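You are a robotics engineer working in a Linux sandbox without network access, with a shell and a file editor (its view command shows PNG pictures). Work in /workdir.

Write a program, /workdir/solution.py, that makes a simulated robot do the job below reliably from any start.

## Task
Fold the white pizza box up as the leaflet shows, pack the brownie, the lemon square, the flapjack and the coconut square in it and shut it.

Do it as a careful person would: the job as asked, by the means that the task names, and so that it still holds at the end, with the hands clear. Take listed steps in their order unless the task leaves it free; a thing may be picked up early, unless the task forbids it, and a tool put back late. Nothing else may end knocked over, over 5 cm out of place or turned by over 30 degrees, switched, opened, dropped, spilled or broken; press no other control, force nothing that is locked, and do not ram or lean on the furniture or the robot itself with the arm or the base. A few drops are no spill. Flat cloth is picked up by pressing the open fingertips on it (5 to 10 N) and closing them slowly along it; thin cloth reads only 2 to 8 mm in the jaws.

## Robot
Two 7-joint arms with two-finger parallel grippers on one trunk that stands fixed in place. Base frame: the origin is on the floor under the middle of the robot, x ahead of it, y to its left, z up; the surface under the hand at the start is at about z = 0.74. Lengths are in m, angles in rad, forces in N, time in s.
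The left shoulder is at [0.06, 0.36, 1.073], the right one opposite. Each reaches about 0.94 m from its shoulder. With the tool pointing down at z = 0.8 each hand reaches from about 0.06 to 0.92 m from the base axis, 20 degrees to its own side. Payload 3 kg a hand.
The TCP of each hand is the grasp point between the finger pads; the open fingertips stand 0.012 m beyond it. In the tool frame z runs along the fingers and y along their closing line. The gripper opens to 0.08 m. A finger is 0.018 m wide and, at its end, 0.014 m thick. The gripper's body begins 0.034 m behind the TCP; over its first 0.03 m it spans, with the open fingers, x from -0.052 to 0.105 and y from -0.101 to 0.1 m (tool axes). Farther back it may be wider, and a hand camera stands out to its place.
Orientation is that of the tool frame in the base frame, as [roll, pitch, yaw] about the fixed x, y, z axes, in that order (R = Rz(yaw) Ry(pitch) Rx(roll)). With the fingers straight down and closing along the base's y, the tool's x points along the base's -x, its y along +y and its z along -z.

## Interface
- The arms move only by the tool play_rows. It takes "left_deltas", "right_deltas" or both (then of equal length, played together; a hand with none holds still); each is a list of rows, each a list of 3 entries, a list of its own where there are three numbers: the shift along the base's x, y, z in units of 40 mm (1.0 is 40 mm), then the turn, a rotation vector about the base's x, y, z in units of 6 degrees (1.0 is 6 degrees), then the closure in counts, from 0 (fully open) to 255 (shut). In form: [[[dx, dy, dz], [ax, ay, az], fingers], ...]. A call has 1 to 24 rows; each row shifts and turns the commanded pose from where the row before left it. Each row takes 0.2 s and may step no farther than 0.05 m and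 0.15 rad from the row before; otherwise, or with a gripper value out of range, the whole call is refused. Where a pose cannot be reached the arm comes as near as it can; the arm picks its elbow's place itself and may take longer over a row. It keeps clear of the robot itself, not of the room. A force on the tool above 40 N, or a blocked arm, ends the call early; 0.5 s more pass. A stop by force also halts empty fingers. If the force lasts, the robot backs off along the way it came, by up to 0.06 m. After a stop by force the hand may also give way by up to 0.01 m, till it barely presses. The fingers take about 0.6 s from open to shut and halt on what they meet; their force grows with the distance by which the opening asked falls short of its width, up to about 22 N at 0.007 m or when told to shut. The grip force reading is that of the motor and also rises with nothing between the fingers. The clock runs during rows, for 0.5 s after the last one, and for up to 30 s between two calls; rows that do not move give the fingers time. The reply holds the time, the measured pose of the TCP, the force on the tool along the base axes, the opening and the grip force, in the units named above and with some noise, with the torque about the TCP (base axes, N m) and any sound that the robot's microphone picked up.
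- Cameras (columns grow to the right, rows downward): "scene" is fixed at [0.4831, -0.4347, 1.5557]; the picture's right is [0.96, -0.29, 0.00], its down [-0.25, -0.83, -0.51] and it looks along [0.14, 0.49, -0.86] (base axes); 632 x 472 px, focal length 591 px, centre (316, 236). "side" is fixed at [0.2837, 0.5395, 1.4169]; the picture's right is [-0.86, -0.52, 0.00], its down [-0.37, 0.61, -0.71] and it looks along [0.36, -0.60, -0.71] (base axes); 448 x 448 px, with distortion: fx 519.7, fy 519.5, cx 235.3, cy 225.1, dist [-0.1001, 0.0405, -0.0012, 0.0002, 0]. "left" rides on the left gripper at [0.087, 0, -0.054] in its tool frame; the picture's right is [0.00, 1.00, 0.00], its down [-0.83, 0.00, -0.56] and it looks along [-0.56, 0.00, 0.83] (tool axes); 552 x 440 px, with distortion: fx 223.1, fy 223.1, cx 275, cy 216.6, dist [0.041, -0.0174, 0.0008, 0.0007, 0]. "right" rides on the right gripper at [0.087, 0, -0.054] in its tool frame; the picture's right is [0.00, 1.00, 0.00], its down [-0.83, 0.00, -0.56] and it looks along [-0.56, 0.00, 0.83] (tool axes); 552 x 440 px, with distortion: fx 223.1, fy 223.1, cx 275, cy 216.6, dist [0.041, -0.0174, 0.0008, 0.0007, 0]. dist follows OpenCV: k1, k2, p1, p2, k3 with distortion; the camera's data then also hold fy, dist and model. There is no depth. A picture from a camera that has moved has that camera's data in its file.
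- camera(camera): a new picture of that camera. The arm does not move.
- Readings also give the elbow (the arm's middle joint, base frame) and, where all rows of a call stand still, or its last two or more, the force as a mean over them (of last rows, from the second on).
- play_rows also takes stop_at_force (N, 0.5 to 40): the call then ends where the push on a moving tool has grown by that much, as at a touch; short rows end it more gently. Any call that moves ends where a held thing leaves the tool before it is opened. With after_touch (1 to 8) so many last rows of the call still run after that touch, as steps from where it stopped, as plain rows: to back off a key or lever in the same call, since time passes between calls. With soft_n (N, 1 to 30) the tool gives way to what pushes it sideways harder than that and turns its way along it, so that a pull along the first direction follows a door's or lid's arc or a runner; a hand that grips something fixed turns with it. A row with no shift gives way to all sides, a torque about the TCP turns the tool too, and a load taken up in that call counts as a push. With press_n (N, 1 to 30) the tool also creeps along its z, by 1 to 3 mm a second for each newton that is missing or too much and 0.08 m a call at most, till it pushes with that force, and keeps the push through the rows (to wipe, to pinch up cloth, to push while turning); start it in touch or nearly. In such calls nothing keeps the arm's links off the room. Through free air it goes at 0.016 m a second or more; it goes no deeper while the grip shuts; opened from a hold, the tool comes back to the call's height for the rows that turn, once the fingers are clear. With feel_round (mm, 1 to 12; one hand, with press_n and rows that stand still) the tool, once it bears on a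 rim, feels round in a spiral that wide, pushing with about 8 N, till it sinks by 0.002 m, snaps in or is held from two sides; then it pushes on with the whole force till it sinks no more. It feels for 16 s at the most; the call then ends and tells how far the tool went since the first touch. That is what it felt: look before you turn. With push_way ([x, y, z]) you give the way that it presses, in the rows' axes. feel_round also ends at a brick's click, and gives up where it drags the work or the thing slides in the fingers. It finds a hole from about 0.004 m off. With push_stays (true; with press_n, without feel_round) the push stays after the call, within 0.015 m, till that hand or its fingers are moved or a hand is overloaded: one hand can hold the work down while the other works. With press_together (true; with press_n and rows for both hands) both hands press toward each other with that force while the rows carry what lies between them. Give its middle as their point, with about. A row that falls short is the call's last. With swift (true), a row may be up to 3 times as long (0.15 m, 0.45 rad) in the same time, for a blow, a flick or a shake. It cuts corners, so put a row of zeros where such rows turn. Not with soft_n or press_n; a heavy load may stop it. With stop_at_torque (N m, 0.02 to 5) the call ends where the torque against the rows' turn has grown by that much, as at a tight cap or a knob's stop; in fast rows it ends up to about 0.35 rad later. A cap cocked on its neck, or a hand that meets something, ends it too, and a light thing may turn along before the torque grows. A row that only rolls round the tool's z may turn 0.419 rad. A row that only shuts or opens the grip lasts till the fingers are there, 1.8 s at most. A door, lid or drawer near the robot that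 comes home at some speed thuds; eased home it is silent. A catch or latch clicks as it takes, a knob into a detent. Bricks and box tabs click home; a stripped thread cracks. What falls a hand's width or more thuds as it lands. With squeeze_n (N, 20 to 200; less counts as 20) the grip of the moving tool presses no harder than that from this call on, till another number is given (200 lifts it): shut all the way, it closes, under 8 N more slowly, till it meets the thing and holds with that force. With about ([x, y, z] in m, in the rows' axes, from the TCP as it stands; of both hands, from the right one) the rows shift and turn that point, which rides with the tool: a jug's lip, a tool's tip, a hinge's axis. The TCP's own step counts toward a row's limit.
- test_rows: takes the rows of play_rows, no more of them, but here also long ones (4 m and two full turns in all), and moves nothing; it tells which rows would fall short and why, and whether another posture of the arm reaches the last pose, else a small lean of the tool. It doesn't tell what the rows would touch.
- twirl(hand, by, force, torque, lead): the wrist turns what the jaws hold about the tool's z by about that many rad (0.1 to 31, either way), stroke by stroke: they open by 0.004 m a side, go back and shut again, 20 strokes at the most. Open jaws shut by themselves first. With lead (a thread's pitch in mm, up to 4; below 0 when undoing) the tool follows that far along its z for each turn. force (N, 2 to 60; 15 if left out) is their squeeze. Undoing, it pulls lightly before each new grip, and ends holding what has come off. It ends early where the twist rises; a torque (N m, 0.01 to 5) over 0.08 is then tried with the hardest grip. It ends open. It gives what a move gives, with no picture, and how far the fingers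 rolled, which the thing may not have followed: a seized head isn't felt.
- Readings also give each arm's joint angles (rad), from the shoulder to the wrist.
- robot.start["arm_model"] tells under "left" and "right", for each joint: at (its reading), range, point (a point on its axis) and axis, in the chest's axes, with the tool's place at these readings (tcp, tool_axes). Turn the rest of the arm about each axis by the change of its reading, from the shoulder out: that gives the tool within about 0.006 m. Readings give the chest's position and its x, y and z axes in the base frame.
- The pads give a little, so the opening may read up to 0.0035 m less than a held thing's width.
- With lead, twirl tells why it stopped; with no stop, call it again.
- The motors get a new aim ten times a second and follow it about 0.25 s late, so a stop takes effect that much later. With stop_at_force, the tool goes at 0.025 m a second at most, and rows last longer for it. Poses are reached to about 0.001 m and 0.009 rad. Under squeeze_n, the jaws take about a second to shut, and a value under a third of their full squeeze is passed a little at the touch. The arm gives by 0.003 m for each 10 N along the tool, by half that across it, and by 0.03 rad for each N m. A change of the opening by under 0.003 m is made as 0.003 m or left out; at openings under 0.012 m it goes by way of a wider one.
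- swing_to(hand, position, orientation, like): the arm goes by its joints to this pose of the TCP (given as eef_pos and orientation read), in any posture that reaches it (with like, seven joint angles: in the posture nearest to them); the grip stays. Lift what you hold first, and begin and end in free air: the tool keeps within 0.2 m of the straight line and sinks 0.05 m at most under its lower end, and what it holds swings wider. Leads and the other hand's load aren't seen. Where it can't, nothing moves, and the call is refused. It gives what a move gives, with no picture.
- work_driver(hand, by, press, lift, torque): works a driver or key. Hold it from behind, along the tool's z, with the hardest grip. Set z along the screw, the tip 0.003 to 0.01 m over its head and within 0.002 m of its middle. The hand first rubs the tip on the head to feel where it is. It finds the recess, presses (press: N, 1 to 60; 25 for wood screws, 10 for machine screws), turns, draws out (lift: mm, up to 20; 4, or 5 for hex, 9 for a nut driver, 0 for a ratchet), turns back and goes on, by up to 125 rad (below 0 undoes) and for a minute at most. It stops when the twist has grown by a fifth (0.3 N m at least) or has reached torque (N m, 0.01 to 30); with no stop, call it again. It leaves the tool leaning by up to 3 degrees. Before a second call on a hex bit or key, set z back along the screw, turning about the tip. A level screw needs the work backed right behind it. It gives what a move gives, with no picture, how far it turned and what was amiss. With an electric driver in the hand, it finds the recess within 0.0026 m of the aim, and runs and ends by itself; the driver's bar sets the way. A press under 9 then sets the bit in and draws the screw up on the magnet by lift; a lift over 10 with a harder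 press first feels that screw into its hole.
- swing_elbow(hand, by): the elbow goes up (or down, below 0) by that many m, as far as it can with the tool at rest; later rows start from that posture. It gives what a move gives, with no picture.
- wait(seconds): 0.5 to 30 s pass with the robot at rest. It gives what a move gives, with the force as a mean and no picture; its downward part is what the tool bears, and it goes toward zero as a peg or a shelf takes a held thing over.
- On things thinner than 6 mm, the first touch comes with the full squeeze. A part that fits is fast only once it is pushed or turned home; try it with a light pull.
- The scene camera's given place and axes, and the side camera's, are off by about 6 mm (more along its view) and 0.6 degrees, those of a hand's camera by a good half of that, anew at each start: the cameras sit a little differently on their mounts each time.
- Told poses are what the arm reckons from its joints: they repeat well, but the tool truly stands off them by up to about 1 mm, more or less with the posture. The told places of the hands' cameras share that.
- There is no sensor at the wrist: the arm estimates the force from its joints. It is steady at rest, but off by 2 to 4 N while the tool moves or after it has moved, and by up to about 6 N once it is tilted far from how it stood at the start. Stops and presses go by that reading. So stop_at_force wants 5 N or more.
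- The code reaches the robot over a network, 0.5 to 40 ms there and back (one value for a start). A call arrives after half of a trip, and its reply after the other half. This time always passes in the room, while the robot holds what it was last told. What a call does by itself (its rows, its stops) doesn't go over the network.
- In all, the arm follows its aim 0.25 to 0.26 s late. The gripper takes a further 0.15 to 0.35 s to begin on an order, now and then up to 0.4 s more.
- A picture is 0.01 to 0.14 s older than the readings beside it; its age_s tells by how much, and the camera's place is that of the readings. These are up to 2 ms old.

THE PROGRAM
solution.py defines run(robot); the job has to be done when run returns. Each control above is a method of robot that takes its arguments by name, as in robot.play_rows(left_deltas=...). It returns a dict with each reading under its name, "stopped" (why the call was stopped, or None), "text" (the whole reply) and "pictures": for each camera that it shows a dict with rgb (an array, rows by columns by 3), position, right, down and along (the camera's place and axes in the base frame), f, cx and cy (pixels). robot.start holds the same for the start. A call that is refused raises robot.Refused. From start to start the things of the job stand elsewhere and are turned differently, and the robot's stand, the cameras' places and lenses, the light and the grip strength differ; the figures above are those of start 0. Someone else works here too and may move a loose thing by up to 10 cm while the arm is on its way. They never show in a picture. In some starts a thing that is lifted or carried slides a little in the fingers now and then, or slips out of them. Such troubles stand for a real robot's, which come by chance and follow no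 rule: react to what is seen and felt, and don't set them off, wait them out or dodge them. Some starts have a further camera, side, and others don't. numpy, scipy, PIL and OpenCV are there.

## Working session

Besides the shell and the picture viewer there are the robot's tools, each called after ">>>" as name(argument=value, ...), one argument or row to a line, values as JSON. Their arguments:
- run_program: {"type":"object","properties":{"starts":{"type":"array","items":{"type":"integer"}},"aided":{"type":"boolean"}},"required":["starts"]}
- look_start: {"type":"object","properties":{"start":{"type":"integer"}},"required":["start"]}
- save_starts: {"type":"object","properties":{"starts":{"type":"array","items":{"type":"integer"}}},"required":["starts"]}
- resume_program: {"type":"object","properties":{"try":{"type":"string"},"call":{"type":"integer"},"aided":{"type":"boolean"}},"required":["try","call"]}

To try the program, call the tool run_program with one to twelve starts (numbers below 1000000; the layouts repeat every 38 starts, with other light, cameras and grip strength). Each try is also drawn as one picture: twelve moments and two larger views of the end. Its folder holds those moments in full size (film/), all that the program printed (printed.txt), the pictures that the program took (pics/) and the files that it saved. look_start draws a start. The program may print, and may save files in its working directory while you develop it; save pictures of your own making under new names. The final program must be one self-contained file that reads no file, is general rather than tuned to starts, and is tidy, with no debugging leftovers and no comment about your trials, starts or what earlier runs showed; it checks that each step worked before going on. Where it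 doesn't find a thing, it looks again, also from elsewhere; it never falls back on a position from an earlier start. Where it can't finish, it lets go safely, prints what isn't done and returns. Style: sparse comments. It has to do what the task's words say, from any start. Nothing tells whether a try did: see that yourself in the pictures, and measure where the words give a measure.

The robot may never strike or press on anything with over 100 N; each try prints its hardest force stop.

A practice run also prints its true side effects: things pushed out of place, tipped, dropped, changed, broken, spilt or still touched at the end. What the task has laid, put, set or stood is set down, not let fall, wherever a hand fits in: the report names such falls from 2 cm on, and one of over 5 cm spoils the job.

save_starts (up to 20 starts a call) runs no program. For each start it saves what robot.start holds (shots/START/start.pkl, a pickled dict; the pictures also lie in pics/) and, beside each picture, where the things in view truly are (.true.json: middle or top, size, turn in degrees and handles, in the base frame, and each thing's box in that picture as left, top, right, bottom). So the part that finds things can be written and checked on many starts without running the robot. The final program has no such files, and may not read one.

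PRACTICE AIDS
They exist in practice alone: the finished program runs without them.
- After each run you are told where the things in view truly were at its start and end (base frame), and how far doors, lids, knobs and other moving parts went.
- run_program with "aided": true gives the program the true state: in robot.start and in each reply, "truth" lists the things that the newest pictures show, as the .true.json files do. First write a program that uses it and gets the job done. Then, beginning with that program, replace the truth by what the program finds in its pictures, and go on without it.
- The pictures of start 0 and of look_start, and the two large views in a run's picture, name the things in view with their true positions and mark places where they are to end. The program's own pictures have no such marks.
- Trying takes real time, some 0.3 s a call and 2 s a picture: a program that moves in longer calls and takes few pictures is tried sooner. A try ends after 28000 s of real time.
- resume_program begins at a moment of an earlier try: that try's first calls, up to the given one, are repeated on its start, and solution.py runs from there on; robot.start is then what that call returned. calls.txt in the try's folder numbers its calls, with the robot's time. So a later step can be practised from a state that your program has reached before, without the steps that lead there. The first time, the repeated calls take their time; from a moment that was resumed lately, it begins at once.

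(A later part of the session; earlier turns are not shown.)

```bash
cd /workdir && sed -n 760,1180p final.py
```

```text
class Panel:
    """A panel by a point of its crease, its direction when flat and its length."""

    def __init__(self, x, y, out, length):
        self.crease, self.out, self.length = vec(x, y, CARD / 2), out, length

    def way(self, angle):
        return cos(angle) * self.out + sin(angle) * EZ

    def point(self, angle, radius, off=0.0):
        """The point at `radius` from the crease and `off` outside the panel's middle plane."""
        return self.crease + radius * self.way(angle) + off * self.way(angle - 90)

    def pad_at(self, corner, lean, aside=0.0):
        """The pose that has the end of the outer finger's pad at `corner`."""
        tilt = turn(-EY, aside)
        return corner - LIFT_OPENING / 2 * tilt @ self.way(-lean), tilt @ posture(-EX, self.out, lean), counts(LIFT_OPENING)


def above_card(hand, x, y):
    return vec(x, y, CARD + 0.008), posture(outer_side(hand)), OPEN


def hold_down(hands, hand, force=20):
    hands.shift(hand, -0.008 * EZ, step=0.002)
    hands.press(hand, force)


def take_card(hands, poses):
    hands.play({hand: [(tip, axes, SHUT)] for hand, (tip, axes, *_) in poses.items()})
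    if not all(0.0012 < hands.read(hand, 'opening') < 0.008 for hand in poses):
        raise Trouble('the jaws did not get the card')


LIFT_OPENING, LIFT_LEAN = 0.05, 4.0


def edge_pose(panel, angle, push, sink, aside=0.0):
    """The pose that has the pad's end `push` within the free edge of a panel at `angle`, and `sink` under it."""
    corner = panel.point(angle, panel.length - push, np.interp(angle, [60, 150], [0, 0.0015])) - sink * EZ
    return panel.pad_at(corner, np.interp(angle, [15, 60, 120], [LIFT_LEAN, 15, 22]), np.interp(angle, [30, 90], [0, aside]))


def before_edge(panel, first=0):
    return edge_pose(panel, first, -0.005, -0.006)


def lift_edge(hands, hand, panel, first, top, aside=0.0):
    """Folds a panel from the angle `first` to `top` with a finger pad pressed on its free edge."""
    push, sink = 0.004, 0.0022
    hands.follow(hand, [edge_pose(panel, first, *offsets) for offsets in
                        ((-0.005, -0.002), (-0.005, sink), (-0.005, sink), (-0.001, sink), (push, sink))])
    # The finger's give tells how hard its pad bears on the edge.
    push += np.clip(2.2 * (0.002 - hands.read(hand, 'opening') + LIFT_OPENING), -0.002, 0.004)
    path = [edge_pose(panel, first, push, sink)] * 2
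    for angle in (4, 9, *np.linspace(15, top, max(int(top / 9), 2))):
        if angle > first:
            overlap = np.interp(angle - first / 2, [30, 80, 110, 150 - first / 4], [push, 0.003, 0.003, 0])
            path.append(edge_pose(panel, angle, overlap, np.interp(angle, [40, 80], [sink, 0]), aside))
    hands.follow(hand, path)


def ear_panel(side, end):
    return Panel(side * (0.104 if end > 0 else 0.114), end * 0.083, end * EY, 0.0595 if end > 0 else 0.055)


def ear_poses(side, end, compact=False, first=0):
    """Where the hand that lifts an ear and the one that holds the blank begin."""
    hand, holder = (FRONT, BACK) if end > 0 else (BACK, FRONT)
    spot = (-side * 0.05, 0.06) if compact else (side * 0.045, -0.205 if end > 0 else 0.128)
    return {hand: before_edge(ear_panel(side, end), first), holder: above_card(holder, *spot)}


def fold_ear(hands, side, end, compact, rest):
    """Folds an ear, which rests at the angle `rest`, so far over that it stays upright."""
    first = np.clip(rest - 14, 0, 45)
    hand, holder = poses = ear_poses(side, end, compact, first)
    hands.travel(poses)
    hold_down(hands, holder, 28 if compact else 22)
    lift_edge(hands, hand, ear_panel(side, end), first, 160 if end > 0 else 163, 12 if side < 0 else 0)
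    hands.wait(1.5)
    hands.shift(hand, -0.07 * hands.aim(hand)[1][:, 2], step=0.02)


def side_pose(hand, side, angle, gap=0.0):
    """The pose that has a fingertip on the cut-off corner of an ear whose side stands at `angle`."""
    wall = Panel(side * 0.0817, 0.083 * outer_side(hand)[1], side * EX, 0.0463)
    shoulder, reach, grip, ahead = (0.040, -FINGER, SHUT, 0.006) if hand == FRONT else (0.035, 0.04, OPEN, 0.001)
    corner = wall.point(angle, wall.length - 0.003, -shoulder - 0.006) + gap * wall.way(angle + 27)
    if angle > 63:
        corner[2] = wall.point(angle, wall.length, -shoulder)[2]
    if not gap:
        corner -= np.interp(angle, [0, 40, 63, 90], [0.001, 0.003, 0.005, 0.006]) * EZ
        corner -= np.interp(angle, [50, 90], [0, ahead]) * wall.out
    return corner - reach * wall.out, posture(outer_side(hand)), grip


def push_side(hands, hand, side, force, first=0):
    """Stands a side up, and keeps pressing on its ear."""
    hands.travel({hand: side_pose(hand, side, first, 0.007)}, height=0.09)
    hands.follow(hand, [side_pose(hand, side, angle) for angle in (*range(first, 72, 8), 72, 77, 81, 85, 88, 90)])
    if hands.force(hand)[2] < 3:
        raise Trouble('a side did not come up')
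    hands.press(hand, force)


def raise_sides(hands):
    hands.travel({BACK: above_card(BACK, 0.0, -0.15), FRONT: (vec(0.14, 0.083, 0.09), posture(EY), SHUT)})
    hold_down(hands, BACK, 28)
    push_side(hands, FRONT, 1, 14)
    hands.wait(1.5)
    push_side(hands, FRONT, -1, 16)
    push_side(hands, BACK, 1, 28, 40)


def roll_pose(wall, fold, lean, opening, gap=0.0):
    """The pose that has the back of the inner finger on the outside of the inner wall."""
    front = Panel(0.0, 0.0867, EY, 0.048)
    hinge = front.point(wall, 0.048) + 0.0066 * front.way(wall + fold / 2)
    slope = wall + fold
    edge = hinge + 0.0452 * front.way(slope) + CARD / 2 * front.way(slope - 90)
    corner = edge - 0.011 * front.way(max(slope, 90 - lean)) + gap * EY
    return corner + (FINGER + opening / 2) * front.way(-lean), posture(-EX, EY, lean), counts(opening)


INNER_WALL = Panel(0.0, 0.1395, EY, 0.047)
ROLL_START = roll_pose(0, 22, 5, 0, 0.008)


def roll_front(hands, started):
    """Raises the front wall and rolls the inner wall over the ears, while the back hand holds the sides up."""
    if not started:
        hands.travel({FRONT: before_edge(INNER_WALL)}, height=0.09)
        lift_edge(hands, FRONT, INNER_WALL, 0, 70)
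        hands.shift(FRONT, 0.04 * EY + 0.015 * EZ)
    hands.travel({FRONT: ROLL_START}, height=0.1 if started else 0.06)
    hands.follow(FRONT, [roll_pose(*step, 0) for step in ((0, 24, 5), (3, 32, 8), (10, 42, 12), (20, 52, 16), (30, 58, 20))]
                 + [roll_pose(30, 58, 20, opening) for opening in (0.012, 0.012, 0.024, 0.024, 0.035, 0.035)])
    hands.follow(FRONT, [roll_pose(wall, fold, 22, 0.05)
                         for wall, fold in ((40, 62), (50, 65), (60, 68), (70, 70), (80, 73), (90, 76))])
    for inward, force in ((0.0, 20), (0.003, 22), (0.005, 26), (0.003, 32)):
        # The inner wall only clears the ears once the outer finger has the front wall upright.
        hands.follow(FRONT, [(vec(0, y - inward, z), posture(-EX, EY, 22), counts(opening)) for y, z, opening in
                             ((0.086, 0.046, 0.05), (0.086, 0.042, 0.05), (0.083, 0.042, 0.035), (0.079, 0.042, 0.035),
                              (0.074, 0.043, 0.035), (0.069, 0.043, 0.035))])
        if not hands.follow(FRONT, [(vec(0, 0.069 - inward, z), posture(-EX, EY, lean)) for z, lean in
                                    ((0.039, 18), (0.033, 14), (0.027, 12))], stop_at_force=force):
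            break
        hands.follow(FRONT, [roll_pose(90, 76, 22, 0.05)] * 3)
    else:
        raise Trouble('the inner wall does not go down')
    hands.follow(FRONT, [(vec(0, 0.071 - inward / 2, 0.019),)] + [on_wall(0.019, 10, 0.028)] * 2 + [on_wall(0.011, 8, 0.028)] * 2)


def on_wall(height, lean, width, grip=None):
    """The pose that has the fingers astride the rolled wall, where that is `width` thick."""
    return vec(0, 0.0882 - width / 2, height), posture(-EX, EY, lean), counts(width) if grip is None else grip


def latch(hands):
    """Pinches the inner wall upright and pushes it down with the palm, till both tabs have clicked into their slots."""
    def move(*path):
        if hands.clicks < 2:
            hands.follow(FRONT, path)

    def bear_down():
        for _ in range(4):
            missing = 34 - hands.force(FRONT)[2]
            if missing > 3:
                move(*[(hands.aim(FRONT)[0] + missing * (hands.drift(FRONT) - 0.00042 * EZ),)] * 3)

    def squeeze():
        # The tabs drag on the floor; where the jaws stall, they take a new run.
        gained = 1.0
        for _ in range(6):
            width = hands.read(FRONT, 'opening')
            run_up = [on_wall(0.0085, 0, 0.010, counts(width + 0.007))] * 3 if gained < 0.001 else []
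            move(*run_up, *[on_wall(0.0085, 0, 0.010, SHUT)] * 4)
            gained = width - hands.read(FRONT, 'opening')
            if width - gained < 0.0096:
                return

    loose = counts(0.0122)
    move(*[on_wall(0.009, 5, 0.020)] * 2)
    move(*[on_wall(0.009, 2, 0.012, SHUT)] * 2)
    for number, opening in enumerate((0.0091, 0.0088, 0.0094, 0.0084) * 3):
        with contextlib.suppress(Trouble):
            if number % 2 == 0 or hands.read(FRONT, 'opening') > 0.011:
                squeeze()
                bear_down()
            move(*[on_wall(0.006, 0, 0.010, loose)] * 3)
            bear_down()
            move(*[on_wall(0.003, 0, 0.010, loose)] * 2, *[on_wall(0.003, 0, 0.010, counts(opening))] * 4)
            bear_down()
    hands.follow(FRONT, [on_wall(0.009, 0, 0.010, counts(0.06))] * 4, free=True)
    hands.shift(FRONT, 0.07 * EZ, free=True)


def make_tray(hands, started):
    hands.clicks = 0
    raise_sides(hands)
    roll_front(hands, started)
    hands.follow(BACK, [(vec(*hands.at(BACK)[0][:2], 0.06),)], step=0.01, free=True)
    latch(hands)


def latch_again(hands):
    hands.travel({FRONT: on_wall(0.019, 0, 0.010, counts(0.045))})
    latch(hands)


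RIMS = {'near wing': Panel(-0.077, -0.24, -EX, 0.04), 'far wing': Panel(0.077, -0.24, EX, 0.04),
        'flap': Panel(0.0, -0.2976, -EY, 0.04)}
SWING = 38
LID_HOLDER = vec(0, -0.168, 0.014), posture(EY, EY, 15), counts(0.056)


def swung(name, angle):
    """The pose of the hand that holds a side wall, with the box swung up about the crease of a wing or the flap."""
    panel, wing = RIMS[name], name != 'flap'
    grip = vec(0.0822 if name == 'near wing' else -0.0822, -0.035, 0.028)
    pivot = panel.crease + (0.006 * panel.out - CARD / 2 * EZ if wing else 0)
    axis = np.cross(EZ, panel.out)
    return pivot + turn(axis, angle) @ (grip - pivot), turn(axis, angle if wing else angle / 3) @ posture(EY)


def bend_poses(name):
    """Where the hand that holds a wing or the flap down and the one that takes a side wall begin."""
    panel, wing = RIMS[name], name != 'flap'
    foot = 0.0145 if wing else 0.0093
    stand = panel.crease + (0.023 - foot) * panel.out + (0.0095 + foot * sin(15)) * EZ
    return {BACK: (stand, posture(-EY, panel.out, 15), SHUT if wing else counts(0.05)), FRONT: (*swung(name, 0), counts(0.03))}


def bend_rim(hands, name):
    """Starts the fold of a wing or the flap: it is held flat while the box is swung up about its crease."""
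    hands.travel(bend_poses(name), height=0.09)
    hold_down(hands, BACK, 26)
    take_card(hands, {FRONT: swung(name, 0)})
    try:
        hands.follow(FRONT, [swung(name, angle) for angle in np.linspace(0, SWING, 11)])
        hands.wait(1.0)
        hands.follow(FRONT, [swung(name, angle) for angle in np.linspace(SWING, 18, 4)])
    finally:
        hands.shift(BACK, 0.04 * EZ, step=0.01)
        hands.follow(FRONT, [swung(name, angle) for angle in (13, 8, 4, 1, 0)] + [(*swung(name, 0), counts(0.04))])


def rim_pose(name, angle, gap=0.0):
    """The pose that has a finger behind the free edge of a wing or the flap at `angle`."""
    panel, wing = RIMS[name], name != 'flap'
    aside = turn(EX, wing * np.interp(angle, [30, 100], [8, 15]))
    lean = np.interp(angle, [20, 50, 100, 160], [8, 15, 15, 5])
    corner = panel.point(angle, panel.length, CARD / 2) - 0.008 * panel.way(max(angle, 90 - lean)) - 0.026 * wing * EY
    corner += (gap - np.interp(angle, [90, 130], [0.003, 0])) * panel.out - np.interp(angle, [100, 160], [0, 0.004]) * EZ
    corner[2] = max(corner[2], 0.002 + 0.018 * sin(lean))
    return (corner + (-0.037 if wing else 0.009) * aside @ panel.way(-lean), aside @ posture(-EY, panel.out, lean),
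            counts(0.074 if wing else 0.05))


def fold_rim(hands, name, top):
    """Folds a started wing or flap over, while the other hand holds the lid flat."""
    hands.travel({BACK: rim_pose(name, 17, 0.014), FRONT: LID_HOLDER}, height=0.09)
    hold_down(hands, FRONT, 26)
    hands.follow(BACK, [rim_pose(name, 17, 0.005), rim_pose(name, 17), rim_pose(name, 21, -0.001)]
                 + [rim_pose(name, angle) for angle in np.linspace(27, top, int(top / 10))])
    hands.wait(1.5)
    hands.follow(BACK, [rim_pose(name, angle, 0.003) for angle in np.linspace(top, top * 0.45, 4)[1:]]
                 + [(rim_pose(name, top * 0.4, 0.003)[0] + 0.05 * EZ,)])
    hands.follow(FRONT, [LID_HOLDER], step=0.01)


def behind(y, z, lean):
    """The pose that has the front corners of the back hand's fingertips at (y, z)."""
    return vec(0, y, z) - 0.009 * vec(0, cos(lean), sin(lean)), posture(-EY, -EY, lean), counts(0.06)


def before(y, z, lean):
    """The pose that has the inner corners of the front hand's fingertips at (y, z)."""
    return vec(0, y, z) + 0.009 * vec(0, cos(lean), -sin(lean)), posture(EY, EY, lean), counts(0.06)


def astride(lean):
    """The back hand's pose with its fingers on the box's back corner and its body over the lid."""
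    along, ahead = vec(0, sin(lean), cos(lean)), vec(0, cos(lean), -sin(lean))
    return vec(0, -0.0865, 0.0505) - 0.041 * along - 0.009 * ahead, posture(-EY, EY, lean)


def under_lid(angle, radius=0.194):
    return behind(-0.0867 - radius * cos(angle), radius * sin(angle), np.interp(angle, [8, 19, 50], [25, 40, 50]))


DOWN_THE_LID = [(-0.084, 0.15, 50), (-0.086, 0.115, 42), (-0.101, 0.095, 25), (-0.101, 0.036, 25)]


def stand_lid(hands, first):
    """Gets behind the lid, which rests above the angle `first`, and pushes the back wall upright."""
    hands.travel({BACK: under_lid(first, 0.245)}, height=0.23)
    hands.follow(BACK, [under_lid(first + 1, 0.205)] + [under_lid(angle) for angle in np.linspace(first + 6, 90, (96 - first) // 7)])
    hands.follow(BACK, [behind(*place) for place in DOWN_THE_LID], step=0.015)


def raise_lid(hands, top=65):
    """Breaks the back crease in, so that the lid stays half raised."""
    hinge, wing, wall = vec(0, -0.0867, CARD / 2), vec(-0.0755, -0.24, 0.026), vec(0.0822, 0.052, 0.032)
    hands.travel({BACK: (wing, posture(-EY), counts(0.03)), FRONT: (wall, posture(EY, EY, 15), counts(0.03))})
    take_card(hands, {BACK: (wing, None), FRONT: (wall, None)})
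    hands.shift(FRONT, -0.004 * EZ)

    def pose(angle):
        return hinge + turn(-EX, angle) @ (wing - hinge), turn(-EX, angle / 3) @ posture(-EY)

    hands.follow(BACK, [pose(angle) for angle in np.linspace(0, top, 12)] + [pose(top)] * 4)
    hands.follow(BACK, [pose(angle) for angle in np.linspace(top, 33, 4)] + [(*pose(33), counts(0.03))])
    hands.shift(BACK, vec(0, 0.01, 0.06))
    stand_lid(hands, 7)
    hands.wait(1.0)
    hands.follow(BACK, [behind(*place) for place in DOWN_THE_LID[::-1]] + [under_lid(angle) for angle in (85, 70, 55, 40)]
                 + [under_lid(33), under_lid(30, 0.25)], step=0.03)
    hands.follow(FRONT, [(wall, None, counts(0.04))])
    hands.shift(FRONT, 0.06 * EZ, free=True)


def shut_lid(hands):
    hands.travel({FRONT: before(0.0836, 0.063, 40)}, height=0.1)
    hands.shift(FRONT, -0.010 * EZ)
    hands.shift(FRONT, -0.002 * EZ - 0.002 * EY)
    hands.press(FRONT, 20)
    stand_lid(hands, 30)
    hands.follow(BACK, [behind(-0.0865, 0.036, 20), behind(-0.0865, 0.036, 0), behind(-0.0865, 0.024, 0)], step=0.006)
    hands.follow(FRONT, [before(0.09, 0.064, 40), before(0.13, 0.08, 30), before(0.15, 0.09, 8)], step=0.01, free=True)
    hands.follow(BACK, [astride(0)], step=0.005)
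    hands.follow(FRONT, [before(0.125, 0.068, 8)], free=True)
    hands.follow(FRONT, [before(0.10, 0.068, 8), before(0.087, 0.062, 8)], step=0.006)
    hands.follow(FRONT, [before(0.0735, 0.057, 8)], step=0.005)
    for lean, y in ((11, 0.0735), (17, 0.0735), (22, 0.077), (22, 0.095)):
        hands.play({BACK: [astride(lean)] * 3, FRONT: [before(y, 0.057, 8)] * 3})
    hands.follow(FRONT, [before(0.12, 0.09, 8)], step=0.02)
    hands.follow(BACK, [(astride(20)[0] + vec(0, -0.015, 0.015), astride(10)[1]), (vec(0, -0.17, 0.1), posture(-EY))], step=0.01)


def pat_lid(hands):
    """Presses a lid that has gone most of the way in down to level."""
    hands.travel({FRONT: (vec(0, 0.055, 0.145), posture(EY), counts(0.07))}, height=0.145)
    hands.touch(FRONT, -0.093 * EZ, force=10)
    if hands.at(FRONT)[0][2] > 0.056:
        raise Trouble('the lid does not go down')
    hands.shift(FRONT, 0.06 * EZ, free=True)


# Each cake's place on the floor, and whether the jaws close across the box there.
PLACES = {'brownie': (0.014, -0.050, True), 'lemon square': (-0.042, -0.018, False),
          'flapjack': (-0.018, 0.042, True), 'coconut square': (0.042, 0.020, False)}
PINCH_HEIGHT, PAD_MIDDLE, CARRY_RISE = 0.0135, 0.0065, 0.066
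AROUND, HOLDING, LOOSE = 0.063, 0.046, 0.055
RIM_POINTS = np.array([(x, y, 0) for x in np.linspace(-1, 1, 5) for y in np.linspace(-1, 1, 5)]) * CAKE / 2


class Slip(Trouble):
    """A cake may have fallen out of the fingers."""


def pinch(point, yaw, lean):
    """The pose that has the pads on `point`; at yaw 0 the camera is on the near side, and the hand leans to it."""
    axes = turn(EZ, yaw) @ posture(-EX, -EX, lean)
    return point + PAD_MIDDLE * axes[:, 2], axes


def overhead(foot, yaw):
    """The pose from which the camera sees a cake past the box's walls."""
    return pinch(foot + turn(EZ, yaw) @ vec(0.045, 0, 0.095), yaw, 0)


def parked(hands, hand):
    return hands.to_work(SHOULDERS[hands.arm[hand]] * vec(0, 1.4, 0) + vec(0.42, 0, TABLE + 0.3), posture(-EX))


def in_box(foot):
    return np.abs(foot[:2]).max() < 0.075


def by_wall(foot):
    return np.abs(foot[:2]).max() < 0.15


def stowed(foot, yaw):
    """Whether a cake lies on the floor and out of the way of the lid's wings and flap."""
    x, y, _ = (foot + CAKE_POINTS @ turn(EZ, yaw).T).T
    return -0.075 < x.min() and x.max() < 0.0715 and -0.084 < y.min() and y.max() < 0.074


def on_cakes(points, cakes, margin):
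    return any((np.abs((points - foot) @ turn(EZ, yaw)) < vec(CAKE / 2, CAKE / 2, CAKE_HEIGHT) + margin).all(1).any()
               for foot, yaw in cakes)


def fits(tip, axes, opening, cakes):
    """Whether the hand, so far open, stays off the box's walls and these cakes."""
    fingers = tip + np.array([(x, side * (opening / 2 + out), z) for x in (-0.009, 0, 0.009) for side in (-1, 1) for out, z in
                              ((0, 0), (0.005, 0), (0.01, 0), (FINGER, 0), (0.019, -0.015), (0.026, -0.025))]) @ axes.T
    body = tip + BODY @ axes.T
    off_fingers, off_body = (np.abs(points[:, :2]).max(1) - 0.082 for points in (fingers, body))
    return not (on_cakes(fingers, cakes, 0.001) or (np.abs(off_fingers) < 0.004).any()
                or ((off_body < 0.01) & (body[:, 2] < 0.0535)).any())


def free_place(name, cakes):
    """The place nearest to a cake's own that these cakes leave free for it and the fingers, or None."""
    *own, own_way = PLACES[name]
    places = [(x, y, across) for x in np.arange(-0.046, 0.0441, 0.002) for y in np.arange(-0.052, 0.0461, 0.002)
              for across in (False, True)]
    for x, y, across in sorted(places, key=lambda place: np.hypot(*(vec(*place[:2]) - own)) + 0.03 * (place[2] != own_way)):
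        foot = vec(x, y, CARD)
        if not on_cakes(foot + RIM_POINTS, cakes, 0.005) and fits(*pinch(foot + PINCH_HEIGHT * EZ, 90 * across, 0), LOOSE, cakes):
            return x, y, across
    return None


def leave_room(names, cakes):
    """Whether these cakes in the box leave room for the named ones."""
```

```bash
cd /workdir && sed -n 1180,1500p final.py
```

```text
    """Whether these cakes in the box leave room for the named ones."""
    place = names and free_place(names[0], cakes)
    return not names or bool(place and leave_room(names[1:], cakes + [(vec(*place[:2], CARD), 0.0)]))


class Grip:
    """A way to take a cake: the hand's yaw and lean, and how far short of the cake's middle the pads lie."""

    def __init__(self, hand, foot, yaw, opening, turned, lean, short):
        self.hand, self.foot, self.opening, self.yaw, self.lean = hand, foot, opening, yaw + turned, lean
        self.sign, self.short = -1 if lean < 0 else 1, short
        self.height = PINCH_HEIGHT + by_wall(foot) * max(CARD - foot[2], 0)
        self.point = foot + self.height * EZ - self.sign * short * turn(EZ, self.yaw) @ EX

    def pose(self, rise=0.0):
        return pinch(self.point + rise * EZ, self.yaw, self.lean)

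    def near(self, other, distance):
        return np.linalg.norm(self.foot - other.foot) < distance and abs(self.yaw - other.yaw) < 15

    def approach(self):
        """Poses that turn the hand high up and on the robot's side of the cake, and end where it sees the cake."""
        before = 0.1 if self.lean >= 0 else 0.19
        poses = [pinch(self.point - back * EX + 0.11 * EZ, self.yaw * part, self.lean * part)
                 for back, part in ((before, 0.5), (before, 1), (0.1 if self.lean >= 0 else 0.06, 1))]
        return poses + [overhead(self.foot, self.yaw)] * bool(by_wall(self.foot))

    def cake(self, tip, axes):
        """The held cake's corners, with the hand at this pose."""
        first_tip, first_axes = self.pose()
        return tip + (self.foot + CAKE_POINTS @ turn(EZ, self.yaw).T - first_tip) @ first_axes @ axes.T

    def allow_for(self, slide):
        """Notes that the cake has slid so far along the tool's x and z."""
        shift = self.pose()[1][:, ::2] @ (slide - np.clip(slide, -0.0015, 0.0015))
        self.short += self.sign * shift @ turn(EZ, self.yaw) @ EX
        self.height -= min(shift[2], 0)


def plan_grip(hands, hand, foot, yaw, others, place=None):
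    """The grip that reaches a cake with the least lean; given a place, the whole way there is tested."""
    yaw, roll = (yaw + 45) % 90 - 45, -outer_side(hand)[1]
    ways = [(0, lean, short) for lean, short in ((0, 0), (5, 0), (10, 0), (14, 0.002), (18, 0.004), (22, 0.006), (25, 0.008),
                                                   (28, 0.010), (31, 0.012))]
    ways += [(180 * roll, -lean, short) for lean, short in ((20, 0.004), (26, 0.006), (32, 0.008), (38, 0.010), (44, 0.012))]
    upright = [(turned, 0, short) for short in (0, 0.008, -0.008, 0.014, -0.014) for turned in (0, 90 * roll, -90 * roll)]
    for opening in (AROUND, LOOSE):
        for way in upright if in_box(foot) else ways + upright:
            grip = Grip(hand, foot, yaw, opening, *way)
            poses = [(tip + 0.004 * EX, axes) for tip, axes in (grip.pose(0.07), grip.pose())]
            if place:
                tip, axes = pinch(*setting(grip, place, 0), 0)
                poses = grip.approach() + poses + flight(grip, place)[::2] + [(tip + 0.008 * hands.outward(hand, tip), axes)]
            if fits(*grip.pose(), opening, others) and hands.reaches(hand, poses):
                return grip
    raise Trouble('a cake is out of reach')


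def let_jaws_settle(hands, hand, count):
    """Waits for so many like readings: on a soft thing the jaws may hunt for their opening at first."""
    openings = [hands.read(hand, 'opening')]
    while len(openings) < count or (np.ptp(openings[-count:]) > 0.0008 and len(openings) < 10):
        hands.wait(0.5)
        openings.append(hands.read(hand, 'opening'))


def take_cake(hands, grip):
    hands.follow(grip.hand, [grip.pose(rise) for rise in (0.015, 0.005, 0)], free=True)
    hands.follow(grip.hand, [(*grip.pose(), counts(HOLDING))])
    let_jaws_settle(hands, grip.hand, 3)
    hands.follow(grip.hand, [grip.pose(rise) for rise in (0.003, 0.012)])
    let_jaws_settle(hands, grip.hand, 2)


def setting(grip, place, angle):
    """The pose over a place while the cake, which hangs at `angle`, turns down about its low edge."""
    x, y, across = place
    yaw = -90 * outer_side(grip.hand)[1] * across
    reach = CAKE / 2 + grip.short
    slack = reach - reach * cos(angle) + grip.height * sin(angle)
    point = vec(x, y, CARD + reach * sin(angle) + grip.height * cos(angle))
    return point + grip.sign * (0.6 * slack - grip.short) * turn(EZ, yaw) @ EX, yaw


def flight(grip, place):
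    """The poses that take a cake over the wall; a hand that reaches far turns only once it has come back a little."""
    end, yaw = setting(grip, place, abs(grip.lean))
    start = vec(*grip.point[:2], CARD + grip.height)
    parts = np.linspace(0, 1, 11)
    return [pinch(start + (end - start) * part + CARRY_RISE * EZ, grip.yaw + (yaw - grip.yaw) * turned, grip.lean * (1 - turned))
            for part, turned in zip(parts, np.interp(parts, [0.4 if grip.lean < 0 else 0, 1], [0, 1]))]


def carry_cake(hands, grip, place):
    try:
        hands.follow(grip.hand, flight(grip, place), step=0.03)
    except Trouble:
        put_cake_back(hands, grip, place)
        raise


def ease_down(hands, hand, poses):
    """Lowers a cake slowly through these poses, or till it bears on something."""
    hands.slipped = False
    hands.follow(hand, [(poses[0][0] + rise * EZ, poses[0][1]) for rise in (CARRY_RISE, 0.04, 0.025, 0.018)], step=0.02)
    if hands.slipped:
        raise Slip('a cake has slipped in the fingers')
    unloaded = hands.force(hand)[2]
    for _ in range(3):
        poses = [pose for pose in poses if pose[0][2] < hands.aim(hand)[0][2]]
        if not (poses and hands.follow(hand, poses, step=0.0015, stop_at_force=5)):
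            break
        if hands.force(hand)[2] > unloaded + 3:
            break


def put_cake_back(hands, grip, place):
    path, here = flight(grip, place), hands.at(grip.hand)[0]
    hands.follow(grip.hand, path[np.argmin([np.linalg.norm(tip - here) for tip, _ in path])::-1], step=0.03)
    ease_down(hands, grip.hand, [grip.pose(grip.height - PINCH_HEIGHT + 0.002)])


def set_cake_down(hands, grip, place):
    angles = np.linspace(abs(grip.lean), 0, 2 + int(abs(grip.lean) / 8))
    ease_down(hands, grip.hand, [pinch(*setting(grip, place, angle), 0) for angle in angles])


def let_cake_go(hands, hand):
    hands.shift(hand, np.zeros(3), counts(LOOSE))
    hands.follow(hand, [(vec(*hands.aim(hand)[0][:2], max(hands.aim(hand)[0][2], 0.075)),)], step=0.02, free=True)


BODY = np.array([(x, y, -0.046) for x in (-0.03, 0.03) for y in (-0.1, -0.05, 0.05, 0.1)]
                + [(x, y, z) for x, z in ((-0.052, -0.058), (0.07, -0.054), (0.105, -0.054), (0.117, -0.073))
                   for y in (-0.04, 0, 0.04)])


def hand_points(tip, axes, grip=OPEN):
    half = 0.04 * (1 - grip / 255)
    fingers = [(x, side * (half + out), z) for x in (-0.009, 0.009) for side in (-1, 1)
               for out, z in ((0, 0), (FINGER, 0), (0.026, -0.025))]
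    return tip + np.vstack([fingers, BODY]) @ axes.T


def shoulder_distance(point):
    return min(np.linalg.norm((point - shoulder)[:2]) for shoulder in SHOULDERS.values())


def spare_reach(arm, tips, way):
    """How much farther the arm could stretch with its fingers pointing along `way`."""
    wrists = tips - 0.222 * way - SHOULDERS[arm]
    along = wrists @ way
    return 0.715 - np.hypot(along, np.linalg.norm(wrists - along[..., None] * way, axis=-1) - 0.088)


class Stage:
    """What a part of the job needs: room for the hands' outermost poses, and table under the spots that bear on it."""

    def __init__(self, poses, spots, before_cakes=None):
        self.poses, self.spots, self.before_cakes = poses, np.array([(x, y, 0) for x, y in spots]), before_cakes
        points = np.vstack([hand_points(*pose) for _, pose in poses])
        self.low, self.high = points[points[:, 2] < 0.038], points[points[:, 2] < 0.14]

    def margins(self, room, box, spots, yaw):
        """The least margin that is left with the box at each of these spots."""
        axes = frame((0, 0, yaw), box.mirrored)[0]

        def least(field, points):
            cells = np.round((spots[:, None] + (points @ axes.T)[:, :2] - GRID[0, 0]) / STEP).astype(int)
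            return field[tuple(np.moveaxis(np.clip(cells, 0, np.array(field.shape) - 1), 2, 0))].min(1)

        origins = np.column_stack([spots, np.full(len(spots), TABLE)])
        reaches = [spare_reach(arm_of(hand, box.mirrored), origins + axes @ tip, axes @ posture[:, 2]) - 0.007
                   for hand, (tip, posture, *_) in self.poses]
        if self.before_cakes:
            reaches += [np.maximum((foot - origins) @ axes[:, 0] - self.before_cakes, 0.805 - shoulder_distance(foot))
                        for foot, _ in room.cakes.values()]
        return np.min([least(room.to_any, np.vstack([self.low, box.outline()])) - 0.004, least(room.to_tall, self.high) - 0.004,
                       least(room.to_edge, self.spots), *reaches], 0)


def best_place(room, box, stage, following):
    """Where the box should lie for a stage, and the margin there."""
    spots = GRID[85:170:1, 140:305:2].reshape(-1, 2)
    best = -np.inf, None, None
    for yaw in range(-8, 9, 4):
        margins = np.minimum(stage.margins(room, box, spots, yaw), 0.02)
        likely = margins > margins.max() - 0.008
        scores = margins[likely] - 0.00025 * abs(yaw) - 0.01 * np.linalg.norm(spots[likely] - box.place[:2], axis=1)
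        scores -= 0.03 * np.maximum(np.abs(spots[likely, 1]) - 0.04, 0)
        if following:
            scores += 0.1 * np.clip(following.margins(room, box, spots[likely], yaw), -0.03, 0.014)
        index = scores.argmax()
        best = max(best, (scores[index], margins[likely][index], vec(*spots[likely][index], yaw)), key=lambda entry: entry[0])
    return best[2], best[1]


def way_to(room, box, goal, handle):
    """The places by which the box is slid to its goal, bent round what stands in the way."""
    def way(bend, hurry):
        parts = np.linspace(0, 1, 4 + int(max(np.linalg.norm(goal[:2] - box.place[:2]) / 0.012, abs(goal[2] - box.place[2]) / 2.5)))
        return [box.place + (goal - box.place) * vec(part, part, part ** hurry) + 4 * part * (1 - part) * vec(*bend, 0)
                for part in parts[1:]]

    def score(option):
        margins = [handle.margins(room, box, place[None, :2], place[2])[0] for place in way(*option)]
        return np.mean(np.minimum(np.array(margins) - 0.008, 0) ** 3) * 1e5 - 0.01 * np.hypot(*option[0]) - 1e-4 * (option[1] != 1)

    return way(*max((((x, y), hurry) for x in (0, -0.015, -0.03, -0.05) for y in (0, -0.02, 0.02) for hurry in (1, 0.5, 2)), key=score))


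def slide(hands, box, way, handle):
    """Takes the box by an ear or a wall and slides it through these places."""
    hand, (tip, axes, grip) = handle.poses[0]
    hands.travel({hand: (tip, axes, grip)}, height=0.1)
    take_card(hands, {hand: (tip, axes)})
    turns = [hands.axes.T @ frame(place, box.mirrored)[0] for place in way]
    path = [(box.to_work(box.to_base(tip, place)), spin @ axes) for place, spin in zip(way, turns)]
    hands.follow(hand, path + [(*path[-1], grip)])
    box.place = way[-1]


FLOOR_SPOTS = [(x, y) for x in (-0.085, 0.085) for y in (-0.09, 0.09)]
EAR_HANDLE = Stage([(BACK, (vec(-0.104, -0.083, 0.03), posture(-EX), counts(0.04)))], [(0.0, -0.07)])
WALL_HANDLE = Stage([(FRONT, (vec(-0.0822, -0.02, 0.03), posture(EY), counts(0.03)))], [(0.0, -0.07)])
TRAY = Stage([item for side in (-1, 1) for end in (-1, 1) for item in ear_poses(side, end).items()]
             + [(FRONT, side_pose(FRONT, side, 0, 0.007)) for side in (-1, 1)] + [(BACK, side_pose(BACK, 1, 40, 0.007))]
             + [(FRONT, before_edge(INNER_WALL)), (FRONT, ROLL_START)],
             FLOOR_SPOTS + [(-0.095, -0.205), (-0.095, 0.128), (0, 0.2)])
NEAR_RIM = Stage([item for name in ('near wing', 'flap') for item in (*bend_poses(name).items(), (FRONT, swung(name, SWING)))],
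                 [(-0.105, -0.25), (-0.08, -0.09), (-0.08, 0.09), (-0.04, -0.325)])
FAR_RIM = Stage([*bend_poses('far wing').items(), (FRONT, swung('far wing', SWING)), (FRONT, LID_HOLDER),
                 *[(BACK, rim_pose(name, 17, 0.014)) for name in RIMS]], [(-0.05, -0.18), (-0.05, 0.09), (-0.05, -0.3)])
PACKING = Stage([(BACK, under_lid(7, 0.245)), (BACK, astride(22)), (FRONT, before(0.0836, 0.053, 40)), (FRONT, before(0.15, 0.09, 8)),
                 (FRONT, (vec(0.11, 0.052, 0.028), posture(EY, EY, 15), counts(0.04))),
                 *[(hand, pinch(vec(x, y, 0.03), -90 * outer_side(hand)[1] * across, 0))
                   for hand in (FRONT, BACK) for x, y, across in PLACES.values()]],
                [(-0.06, -0.3), (-0.06, 0.09), (0.085, 0.09), (0.085, -0.09)], 0.24)


TRIES = 4
EARS = {'near back ear': (-1, -1), 'far back ear': (1, -1), 'near front ear': (-1, 1), 'far front ear': (1, 1)}
LATCHED = {'near side': 88.7, 'far side': 88.7, 'front': 89.5, 'top': 79.5, 'inner': 99.5, 'near front ear': 89.7, 'far front ear': 89.7}
ROLLS = [{'front': front, 'top': 0.45 * fold, 'inner': 0.55 * fold} for front in range(0, 100, 10) for fold in range(0, 190, 15)]
LIDS = [{'back': back, 'lid': lid} for back in range(4, 90, 6) for lid in range(1, 95, 6) if back >= lid - 6]
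LOOKOUTS = {FRONT: (vec(-0.02, 0.09, 0.17), posture(-EX), OPEN), BACK: (vec(-0.02, -0.19, 0.17), posture(-EX), OPEN)}
OVERLOOKS = {FRONT: (vec(-0.06, 0.11, 0.27), posture(-EX), OPEN), BACK: (vec(-0.06, -0.17, 0.27), posture(-EX), OPEN)}
ENDWAYS = {FRONT: (vec(0, 0.10, 0.17), posture(EY), OPEN), BACK: (vec(0, -0.21, 0.17), posture(-EY), OPEN)}


def any_angle(name, top=130):
    return [{name: angle} for angle in range(0, top, 3)]


class Job:
    def __init__(self, robot):
        self.robot, self.hands, self.box, self.room = robot, Hands(robot), Box(), Room()
        self.unpacked = list(CAKE_COLOURS)

    def view(self, hand):
        arm = self.hands.arm[hand]
        view = View(self.robot.camera(camera=arm)['pictures'][arm], arm, self.box.mounts[arm], self.hands.read(hand, 'opening'))
        if arm in self.box.whites:
            view.set_white(self.box.whites[arm])
        return view

    def views_from(self, poses, elbows=None):
        with contextlib.suppress(Trouble):
            self.hands.travel(poses, height=min(0.27, *(pose[0][2] for pose in poses.values())))
            for hand in poses if elbows else ():
                self.hands.spread_elbow(hand, elbows)
        return [self.view(hand) for hand in poses]

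    def aloft(self, hand):
        """A pose high over the table and out of the other hand's way."""
        tcp = SHOULDERS[self.hands.arm[hand]] * vec(0, 0.8, 0) + vec(0.60, 0, TABLE + 0.41)
        return (*self.hands.to_work(tcp, posture(-EX, EX, 4)), OPEN)

    def survey(self):
        return self.views_from({hand: self.aloft(hand) for hand in (FRONT, BACK)}, 14)

    def adopt(self):
        self.hands.set_frame(self.box.to_base(np.zeros(3)), self.box.place[2], self.box.mirrored)

    def find_blank(self):
        """Finds the flat box, and with it the cameras' true places on the hands."""
        for _ in range(TRIES):
            self.adopt()
            views = self.survey()
            self.box.search(views, range(-90, 90, 3), (False, True))
            self.box.learn_white(views)
            self.box.refine(views, 8)
            self.adopt()
            views += self.views_from(ENDWAYS) + self.views_from(LOOKOUTS, 22)
            self.box.learn_white(views)
            share = [self.box.refine(views, reach, True) for reach in (14, 6, 3)][-1]
            self.adopt()
            if share > 0.75:
                return
            self.box = Box()
        raise Trouble('the flat box was not found')

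    def look(self, *choices, poses=LOOKOUTS):
        """Measures where the box lies; each of `choices` lists the ways in which some of its panels may stand."""
        for _ in range(TRIES):
            views = self.views_from(poses, 22)
            self.box.refine(views, 12)
            for options in choices:
                self.box.scan(views, options)
            share = [self.box.refine(views, reach) for reach in (6, 3)][-1]
            if share > 0.6:
                self.adopt()
                return
            views = self.survey()
            self.box.search(views, self.hands.yaw + np.arange(-45, 46, 3), [self.box.mirrored])
            self.box.refine(views, 8)
            self.adopt()
        raise Trouble('the box is out of sight')

    def attempt(self, action, *arguments):
        """Does a step; if it goes wrong, the hands let go and the pictures have to tell what came of it."""
```

```bash
cd /workdir && sed -n 1500,1746p final.py
```

```text
        """Does a step; if it goes wrong, the hands let go and the pictures have to tell what came of it."""
        try:
            action(self.hands, *arguments)
        except Trouble:
            self.hands.withdraw()
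            return False
        return True

    def tries(self, what, done, count=TRIES):
        """Counts the tries at a step till it is done."""
        for number in range(count):
            if done():
                return
            yield number
        if not done():
            raise Trouble(what)

    def make_room(self, stage, following, handle):
        """Slides the box to where the stage can be done, unless it lies there."""
        box, room = self.box, self.room
        for ample, askew in ((0.012, 5), (0.005, 10), (0.002, 10), (0, 10)):
            views = self.survey()
            room.find_cakes(views, self.unpacked)
            room.chart(views, box)
            goal, best = best_place(room, box, stage, following)
            margin = stage.margins(room, box, box.place[None, :2], box.place[2])[0]
            if margin > min(best - 0.005, ample) and abs(box.place[2] - goal[2]) < askew:
                return
            self.attempt(slide, box, way_to(room, box, goal, handle), handle)
            self.adopt()
            self.look()

    def fold_ear(self, name, compact=False):
        angles = self.box.angles
        for _ in self.tries(f'the {name} does not stay up', lambda: angles[name] > 78):
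            self.attempt(fold_ear, *EARS[name], compact, angles[name])
            angles[name] = 92
            self.look(any_angle(name))

    def make_tray(self):
        angles = self.box.angles

        def rolled():
            return min(angles['near side'], angles['far side'], angles['front']) > 78

        for number in self.tries('the front wall does not stay rolled in', lambda: rolled() and self.hands.clicks >= 2):
            if rolled():
                self.attempt(latch_again)
            else:
                self.attempt(make_tray, angles['front'] + angles['top'] + angles['inner'] > 14)
            angles.update(LATCHED)
            if self.hands.clicks >= 2:
                self.box.fixed = set(LATCHED)
                self.look()
            else:
                self.look(any_angle('near side'), any_angle('far side'), ROLLS, any_angle('near side'), any_angle('far side'))

    def bend_rim(self, name):
        angles = self.box.angles
        for _ in self.tries(f'the {name} does not bend', lambda: angles[name] > 10):
            self.attempt(bend_rim, name)
            angles[name] = 17
            self.look(any_angle(name, SWING))

    def fold_rim(self, name):
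        angles, (top, least) = self.box.angles, (108, 50) if name == 'flap' else (165, 84)
        for _ in self.tries(f'the {name} does not stay up', lambda: angles[name] > least):
            self.attempt(fold_rim, name, top)
            angles[name] = least + 9
            self.look(any_angle(name))

    def cake(self, name):
        """A cake's foot and yaw in the work frame."""
        foot, yaw = self.room.cakes[name]
        way = self.hands.axes.T @ turn(EZ, yaw) @ EX
        return self.box.to_work(foot), np.degrees(np.arctan2(way[1], way[0]))

    def find_cake(self, name):
        """Looks for a cake from high up, then from lower down over one spot after another."""
        spots = [(0.66, 0.12), (0.66, -0.12), (0.5, 0.12), (0.5, -0.12), (0.64, 0.3), (0.64, -0.3)]
        self.room.find_cakes(self.survey(), [name])
        for x, y in spots:
            if name in self.room.cakes:
                return
            hand = next(self.turns_at(vec(x, y, TABLE)))
            self.room.find_cakes(self.views_from({hand: (*self.hands.to_work(vec(x, y, TABLE + 0.2), posture(-EX)), OPEN)}), [name])
        if name not in self.room.cakes:
            raise Trouble(f'the {name} was not found')

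    def turns_at(self, point):
        """Each hand in turn, the nearer to a point first, once the other one is out of its way."""
        order = sorted((FRONT, BACK), key=lambda hand: np.linalg.norm(point - SHOULDERS[self.hands.arm[hand]]))
        for hand, other in (order, order[::-1]):
            if np.linalg.norm(self.hands.at(other)[0] - parked(self.hands, other)[0]) > 0.01:
                self.hands.travel({other: parked(self.hands, other)}, height=0.17)
            yield hand

    def choose_grip(self, name, others, place):
        for hand in self.turns_at(self.room.cakes[name][0]):
            with contextlib.suppress(Trouble):
                return plan_grip(self.hands, hand, *self.cake(name), others, place)
        raise Trouble(f'the {name} is out of reach')

    def sight(self, hand, name, earlier=None):
        """Measures a cake anew, with an earlier outline of it if that agrees; returns its outline."""
        foot, _ = self.room.cakes.pop(name)
        spot = self.box.to_work(foot)
        found = sightings(self.view(hand), name, CARD * in_box(spot) if by_wall(spot) else spot[2])
        if not found:
            raise Trouble(f'the {name} is not where it was')
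        misfit, *self.room.cakes[name], outline = found[0]
        if earlier:
            both, foot, yaw = fit_cake([outline, earlier], 0.006)
            if both < misfit + 0.0008:
                self.room.cakes[name] = vec(*foot[:2], np.clip(foot[2] - 0.001, TABLE, TABLE + 0.010)), yaw
        return outline

    def hover(self, name, place):
        """Brings a hand over a cake, and follows the cake till it is seen to lie right under the fingers."""
        hands, others = self.hands, [self.cake(other) for other in self.room.cakes if other != name]
        for _ in range(TRIES):
            first = self.choose_grip(name, others, place)
            hand = first.hand
            hands.follow(hand, [(*pose, counts(first.opening)) for pose in first.approach()], free=True)
            outline = self.sight(hand, name)
            grip = second = plan_grip(hands, hand, *self.cake(name), others)
            if second.near(first, 0.03):
                hands.follow(hand, [(*second.pose(0.07), counts(second.opening)), second.pose(0.03)], free=True)
                if not by_wall(second.foot):
                    self.sight(hand, name, outline)
                    grip = plan_grip(hands, hand, *self.cake(name), others)
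                if grip.near(second, 0.012):
                    hands.follow(hand, [(*grip.pose(0.03), counts(grip.opening))], free=True)
                    return grip
                hands.follow(hand, [second.pose(0.11)])
        raise Trouble(f'the {name} does not keep still')

    def slide_of(self, grip, name, view):
        """How far the cake has slid in the fingers; None if it isn't seen between them."""
        tip, axes = self.hands.at(grip.hand)
        return slide_in_hand(view, name, self.box.to_base(grip.cake(tip, axes)), self.hands.axes @ axes)

    def packed_cakes(self, but=None):
        return [self.cake(name) for name in self.room.cakes if name != but and in_box(self.cake(name)[0])]

    def move_cake(self, name):
        hands, place = self.hands, free_place(name, self.packed_cakes(name))
        if not place:
            raise Trouble(f'no room is left for the {name}')
        grip = self.hover(name, place)
        del self.room.cakes[name]
        try:
            take_cake(hands, grip)
            # Next to a wall the camera does not see the held cake before it is lifted.
            slide = np.zeros(2) if by_wall(grip.foot) else self.slide_of(grip, name, self.view(grip.hand))
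            if slide is None or abs(slide[0]) > 0.007 or slide[1] > 0.0045:
                raise Trouble(f'the {name} is not firmly in the hand')
            carry_cake(hands, grip, place)
            view = self.view(grip.hand)
            slide = self.slide_of(grip, name, view)
            if slide is None:
                hands.touch(grip.hand, -0.03 * EZ)
                raise Slip(f'the {name} has slipped out')
            grip.allow_for(slide)
            if not self.box.still_there(view):
                put_cake_back(hands, grip, place)
                raise Trouble('the box has been moved')
            set_cake_down(hands, grip, place)
        finally:
            let_cake_go(hands, grip.hand)
        foot = vec(*place[:2], CARD)
        self.room.cakes[name] = self.box.to_base(foot), 0.0
        with contextlib.suppress(Trouble):
            hands.follow(grip.hand, [overhead(foot, setting(grip, place, 0)[1])], free=True)
        self.sight(grip.hand, name)

    def pack(self, name):
        later, fallen = [other for other in self.unpacked if other != name], False

        def packed():
            if name not in self.room.cakes:
                self.find_cake(name)
            return not fallen and stowed(*self.cake(name)) and leave_room(later, self.packed_cakes())

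        for _ in self.tries(f'the {name} is not in the box', packed, 2 * TRIES):
            fallen = False
            try:
                self.move_cake(name)
            except Trouble as trouble:
                fallen = isinstance(trouble, Slip)
                self.room.cakes.pop(name, None)
                self.hands.withdraw()
                self.look()
        self.unpacked.remove(name)

    def shut(self):
        angles, level = self.box.angles, False

        def lid():
            return angles['back'] + angles['lid']

        self.look()
        for _ in self.tries('the lid does not stay raised', lambda: lid() > 30):
            self.attempt(raise_lid)
            angles.update(back=40, lid=1)
            self.look(LIDS, any_angle('flap'), poses=OVERLOOKS)
        for _ in self.tries('the lid does not stay shut', lambda: level and lid() > 172, TRIES + 1):
            if lid() > 150:
                level = self.attempt(pat_lid)
            else:
                self.attempt(shut_lid)
                angles.update(back=88, lid=91)
            self.look(LIDS, any_angle('flap'), poses=OVERLOOKS)

    def fold_ears(self):
        self.fold_ear('near back ear', True)
        self.make_room(TRAY, NEAR_RIM, EAR_HANDLE)
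        for name in EARS:
            self.fold_ear(name)

    def fold_rims(self):
        self.make_room(NEAR_RIM, FAR_RIM, WALL_HANDLE)
        self.bend_rim('near wing')
        self.bend_rim('flap')
        self.make_room(FAR_RIM, PACKING, WALL_HANDLE)
        self.bend_rim('far wing')
        for name in ('flap', 'near wing', 'far wing'):
            self.fold_rim(name)
        self.make_room(PACKING, None, WALL_HANDLE)

    def steps(self):
        return {'find the flat box': self.find_blank, 'fold the ears up': self.fold_ears,
                'fold the sides and the front wall': self.make_tray, "fold the lid's wings and flap": self.fold_rims,
                **{f'pack the {name}': functools.partial(self.pack, name) for name in PLACES}, 'shut the lid': self.shut}


def run(robot):
    job = Job(robot)
    steps = job.steps()
    for done, step in enumerate(steps.values()):
        try:
            step()
        except Exception as trouble:
            job.hands.withdraw()
            print(f'Stopped, as {trouble}. Not done: {"; ".join(list(steps)[done:])}.')
            return
```

```bash
cd /workdir && cp solution.py dev/solution_dev_backup.py && cp final.py solution.py && python3 -c "import solution; print('ok')" && md5sum solution.py
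```

```text
ok
a64d210db3cafafa2647f7ab1e0a64be  solution.py
```

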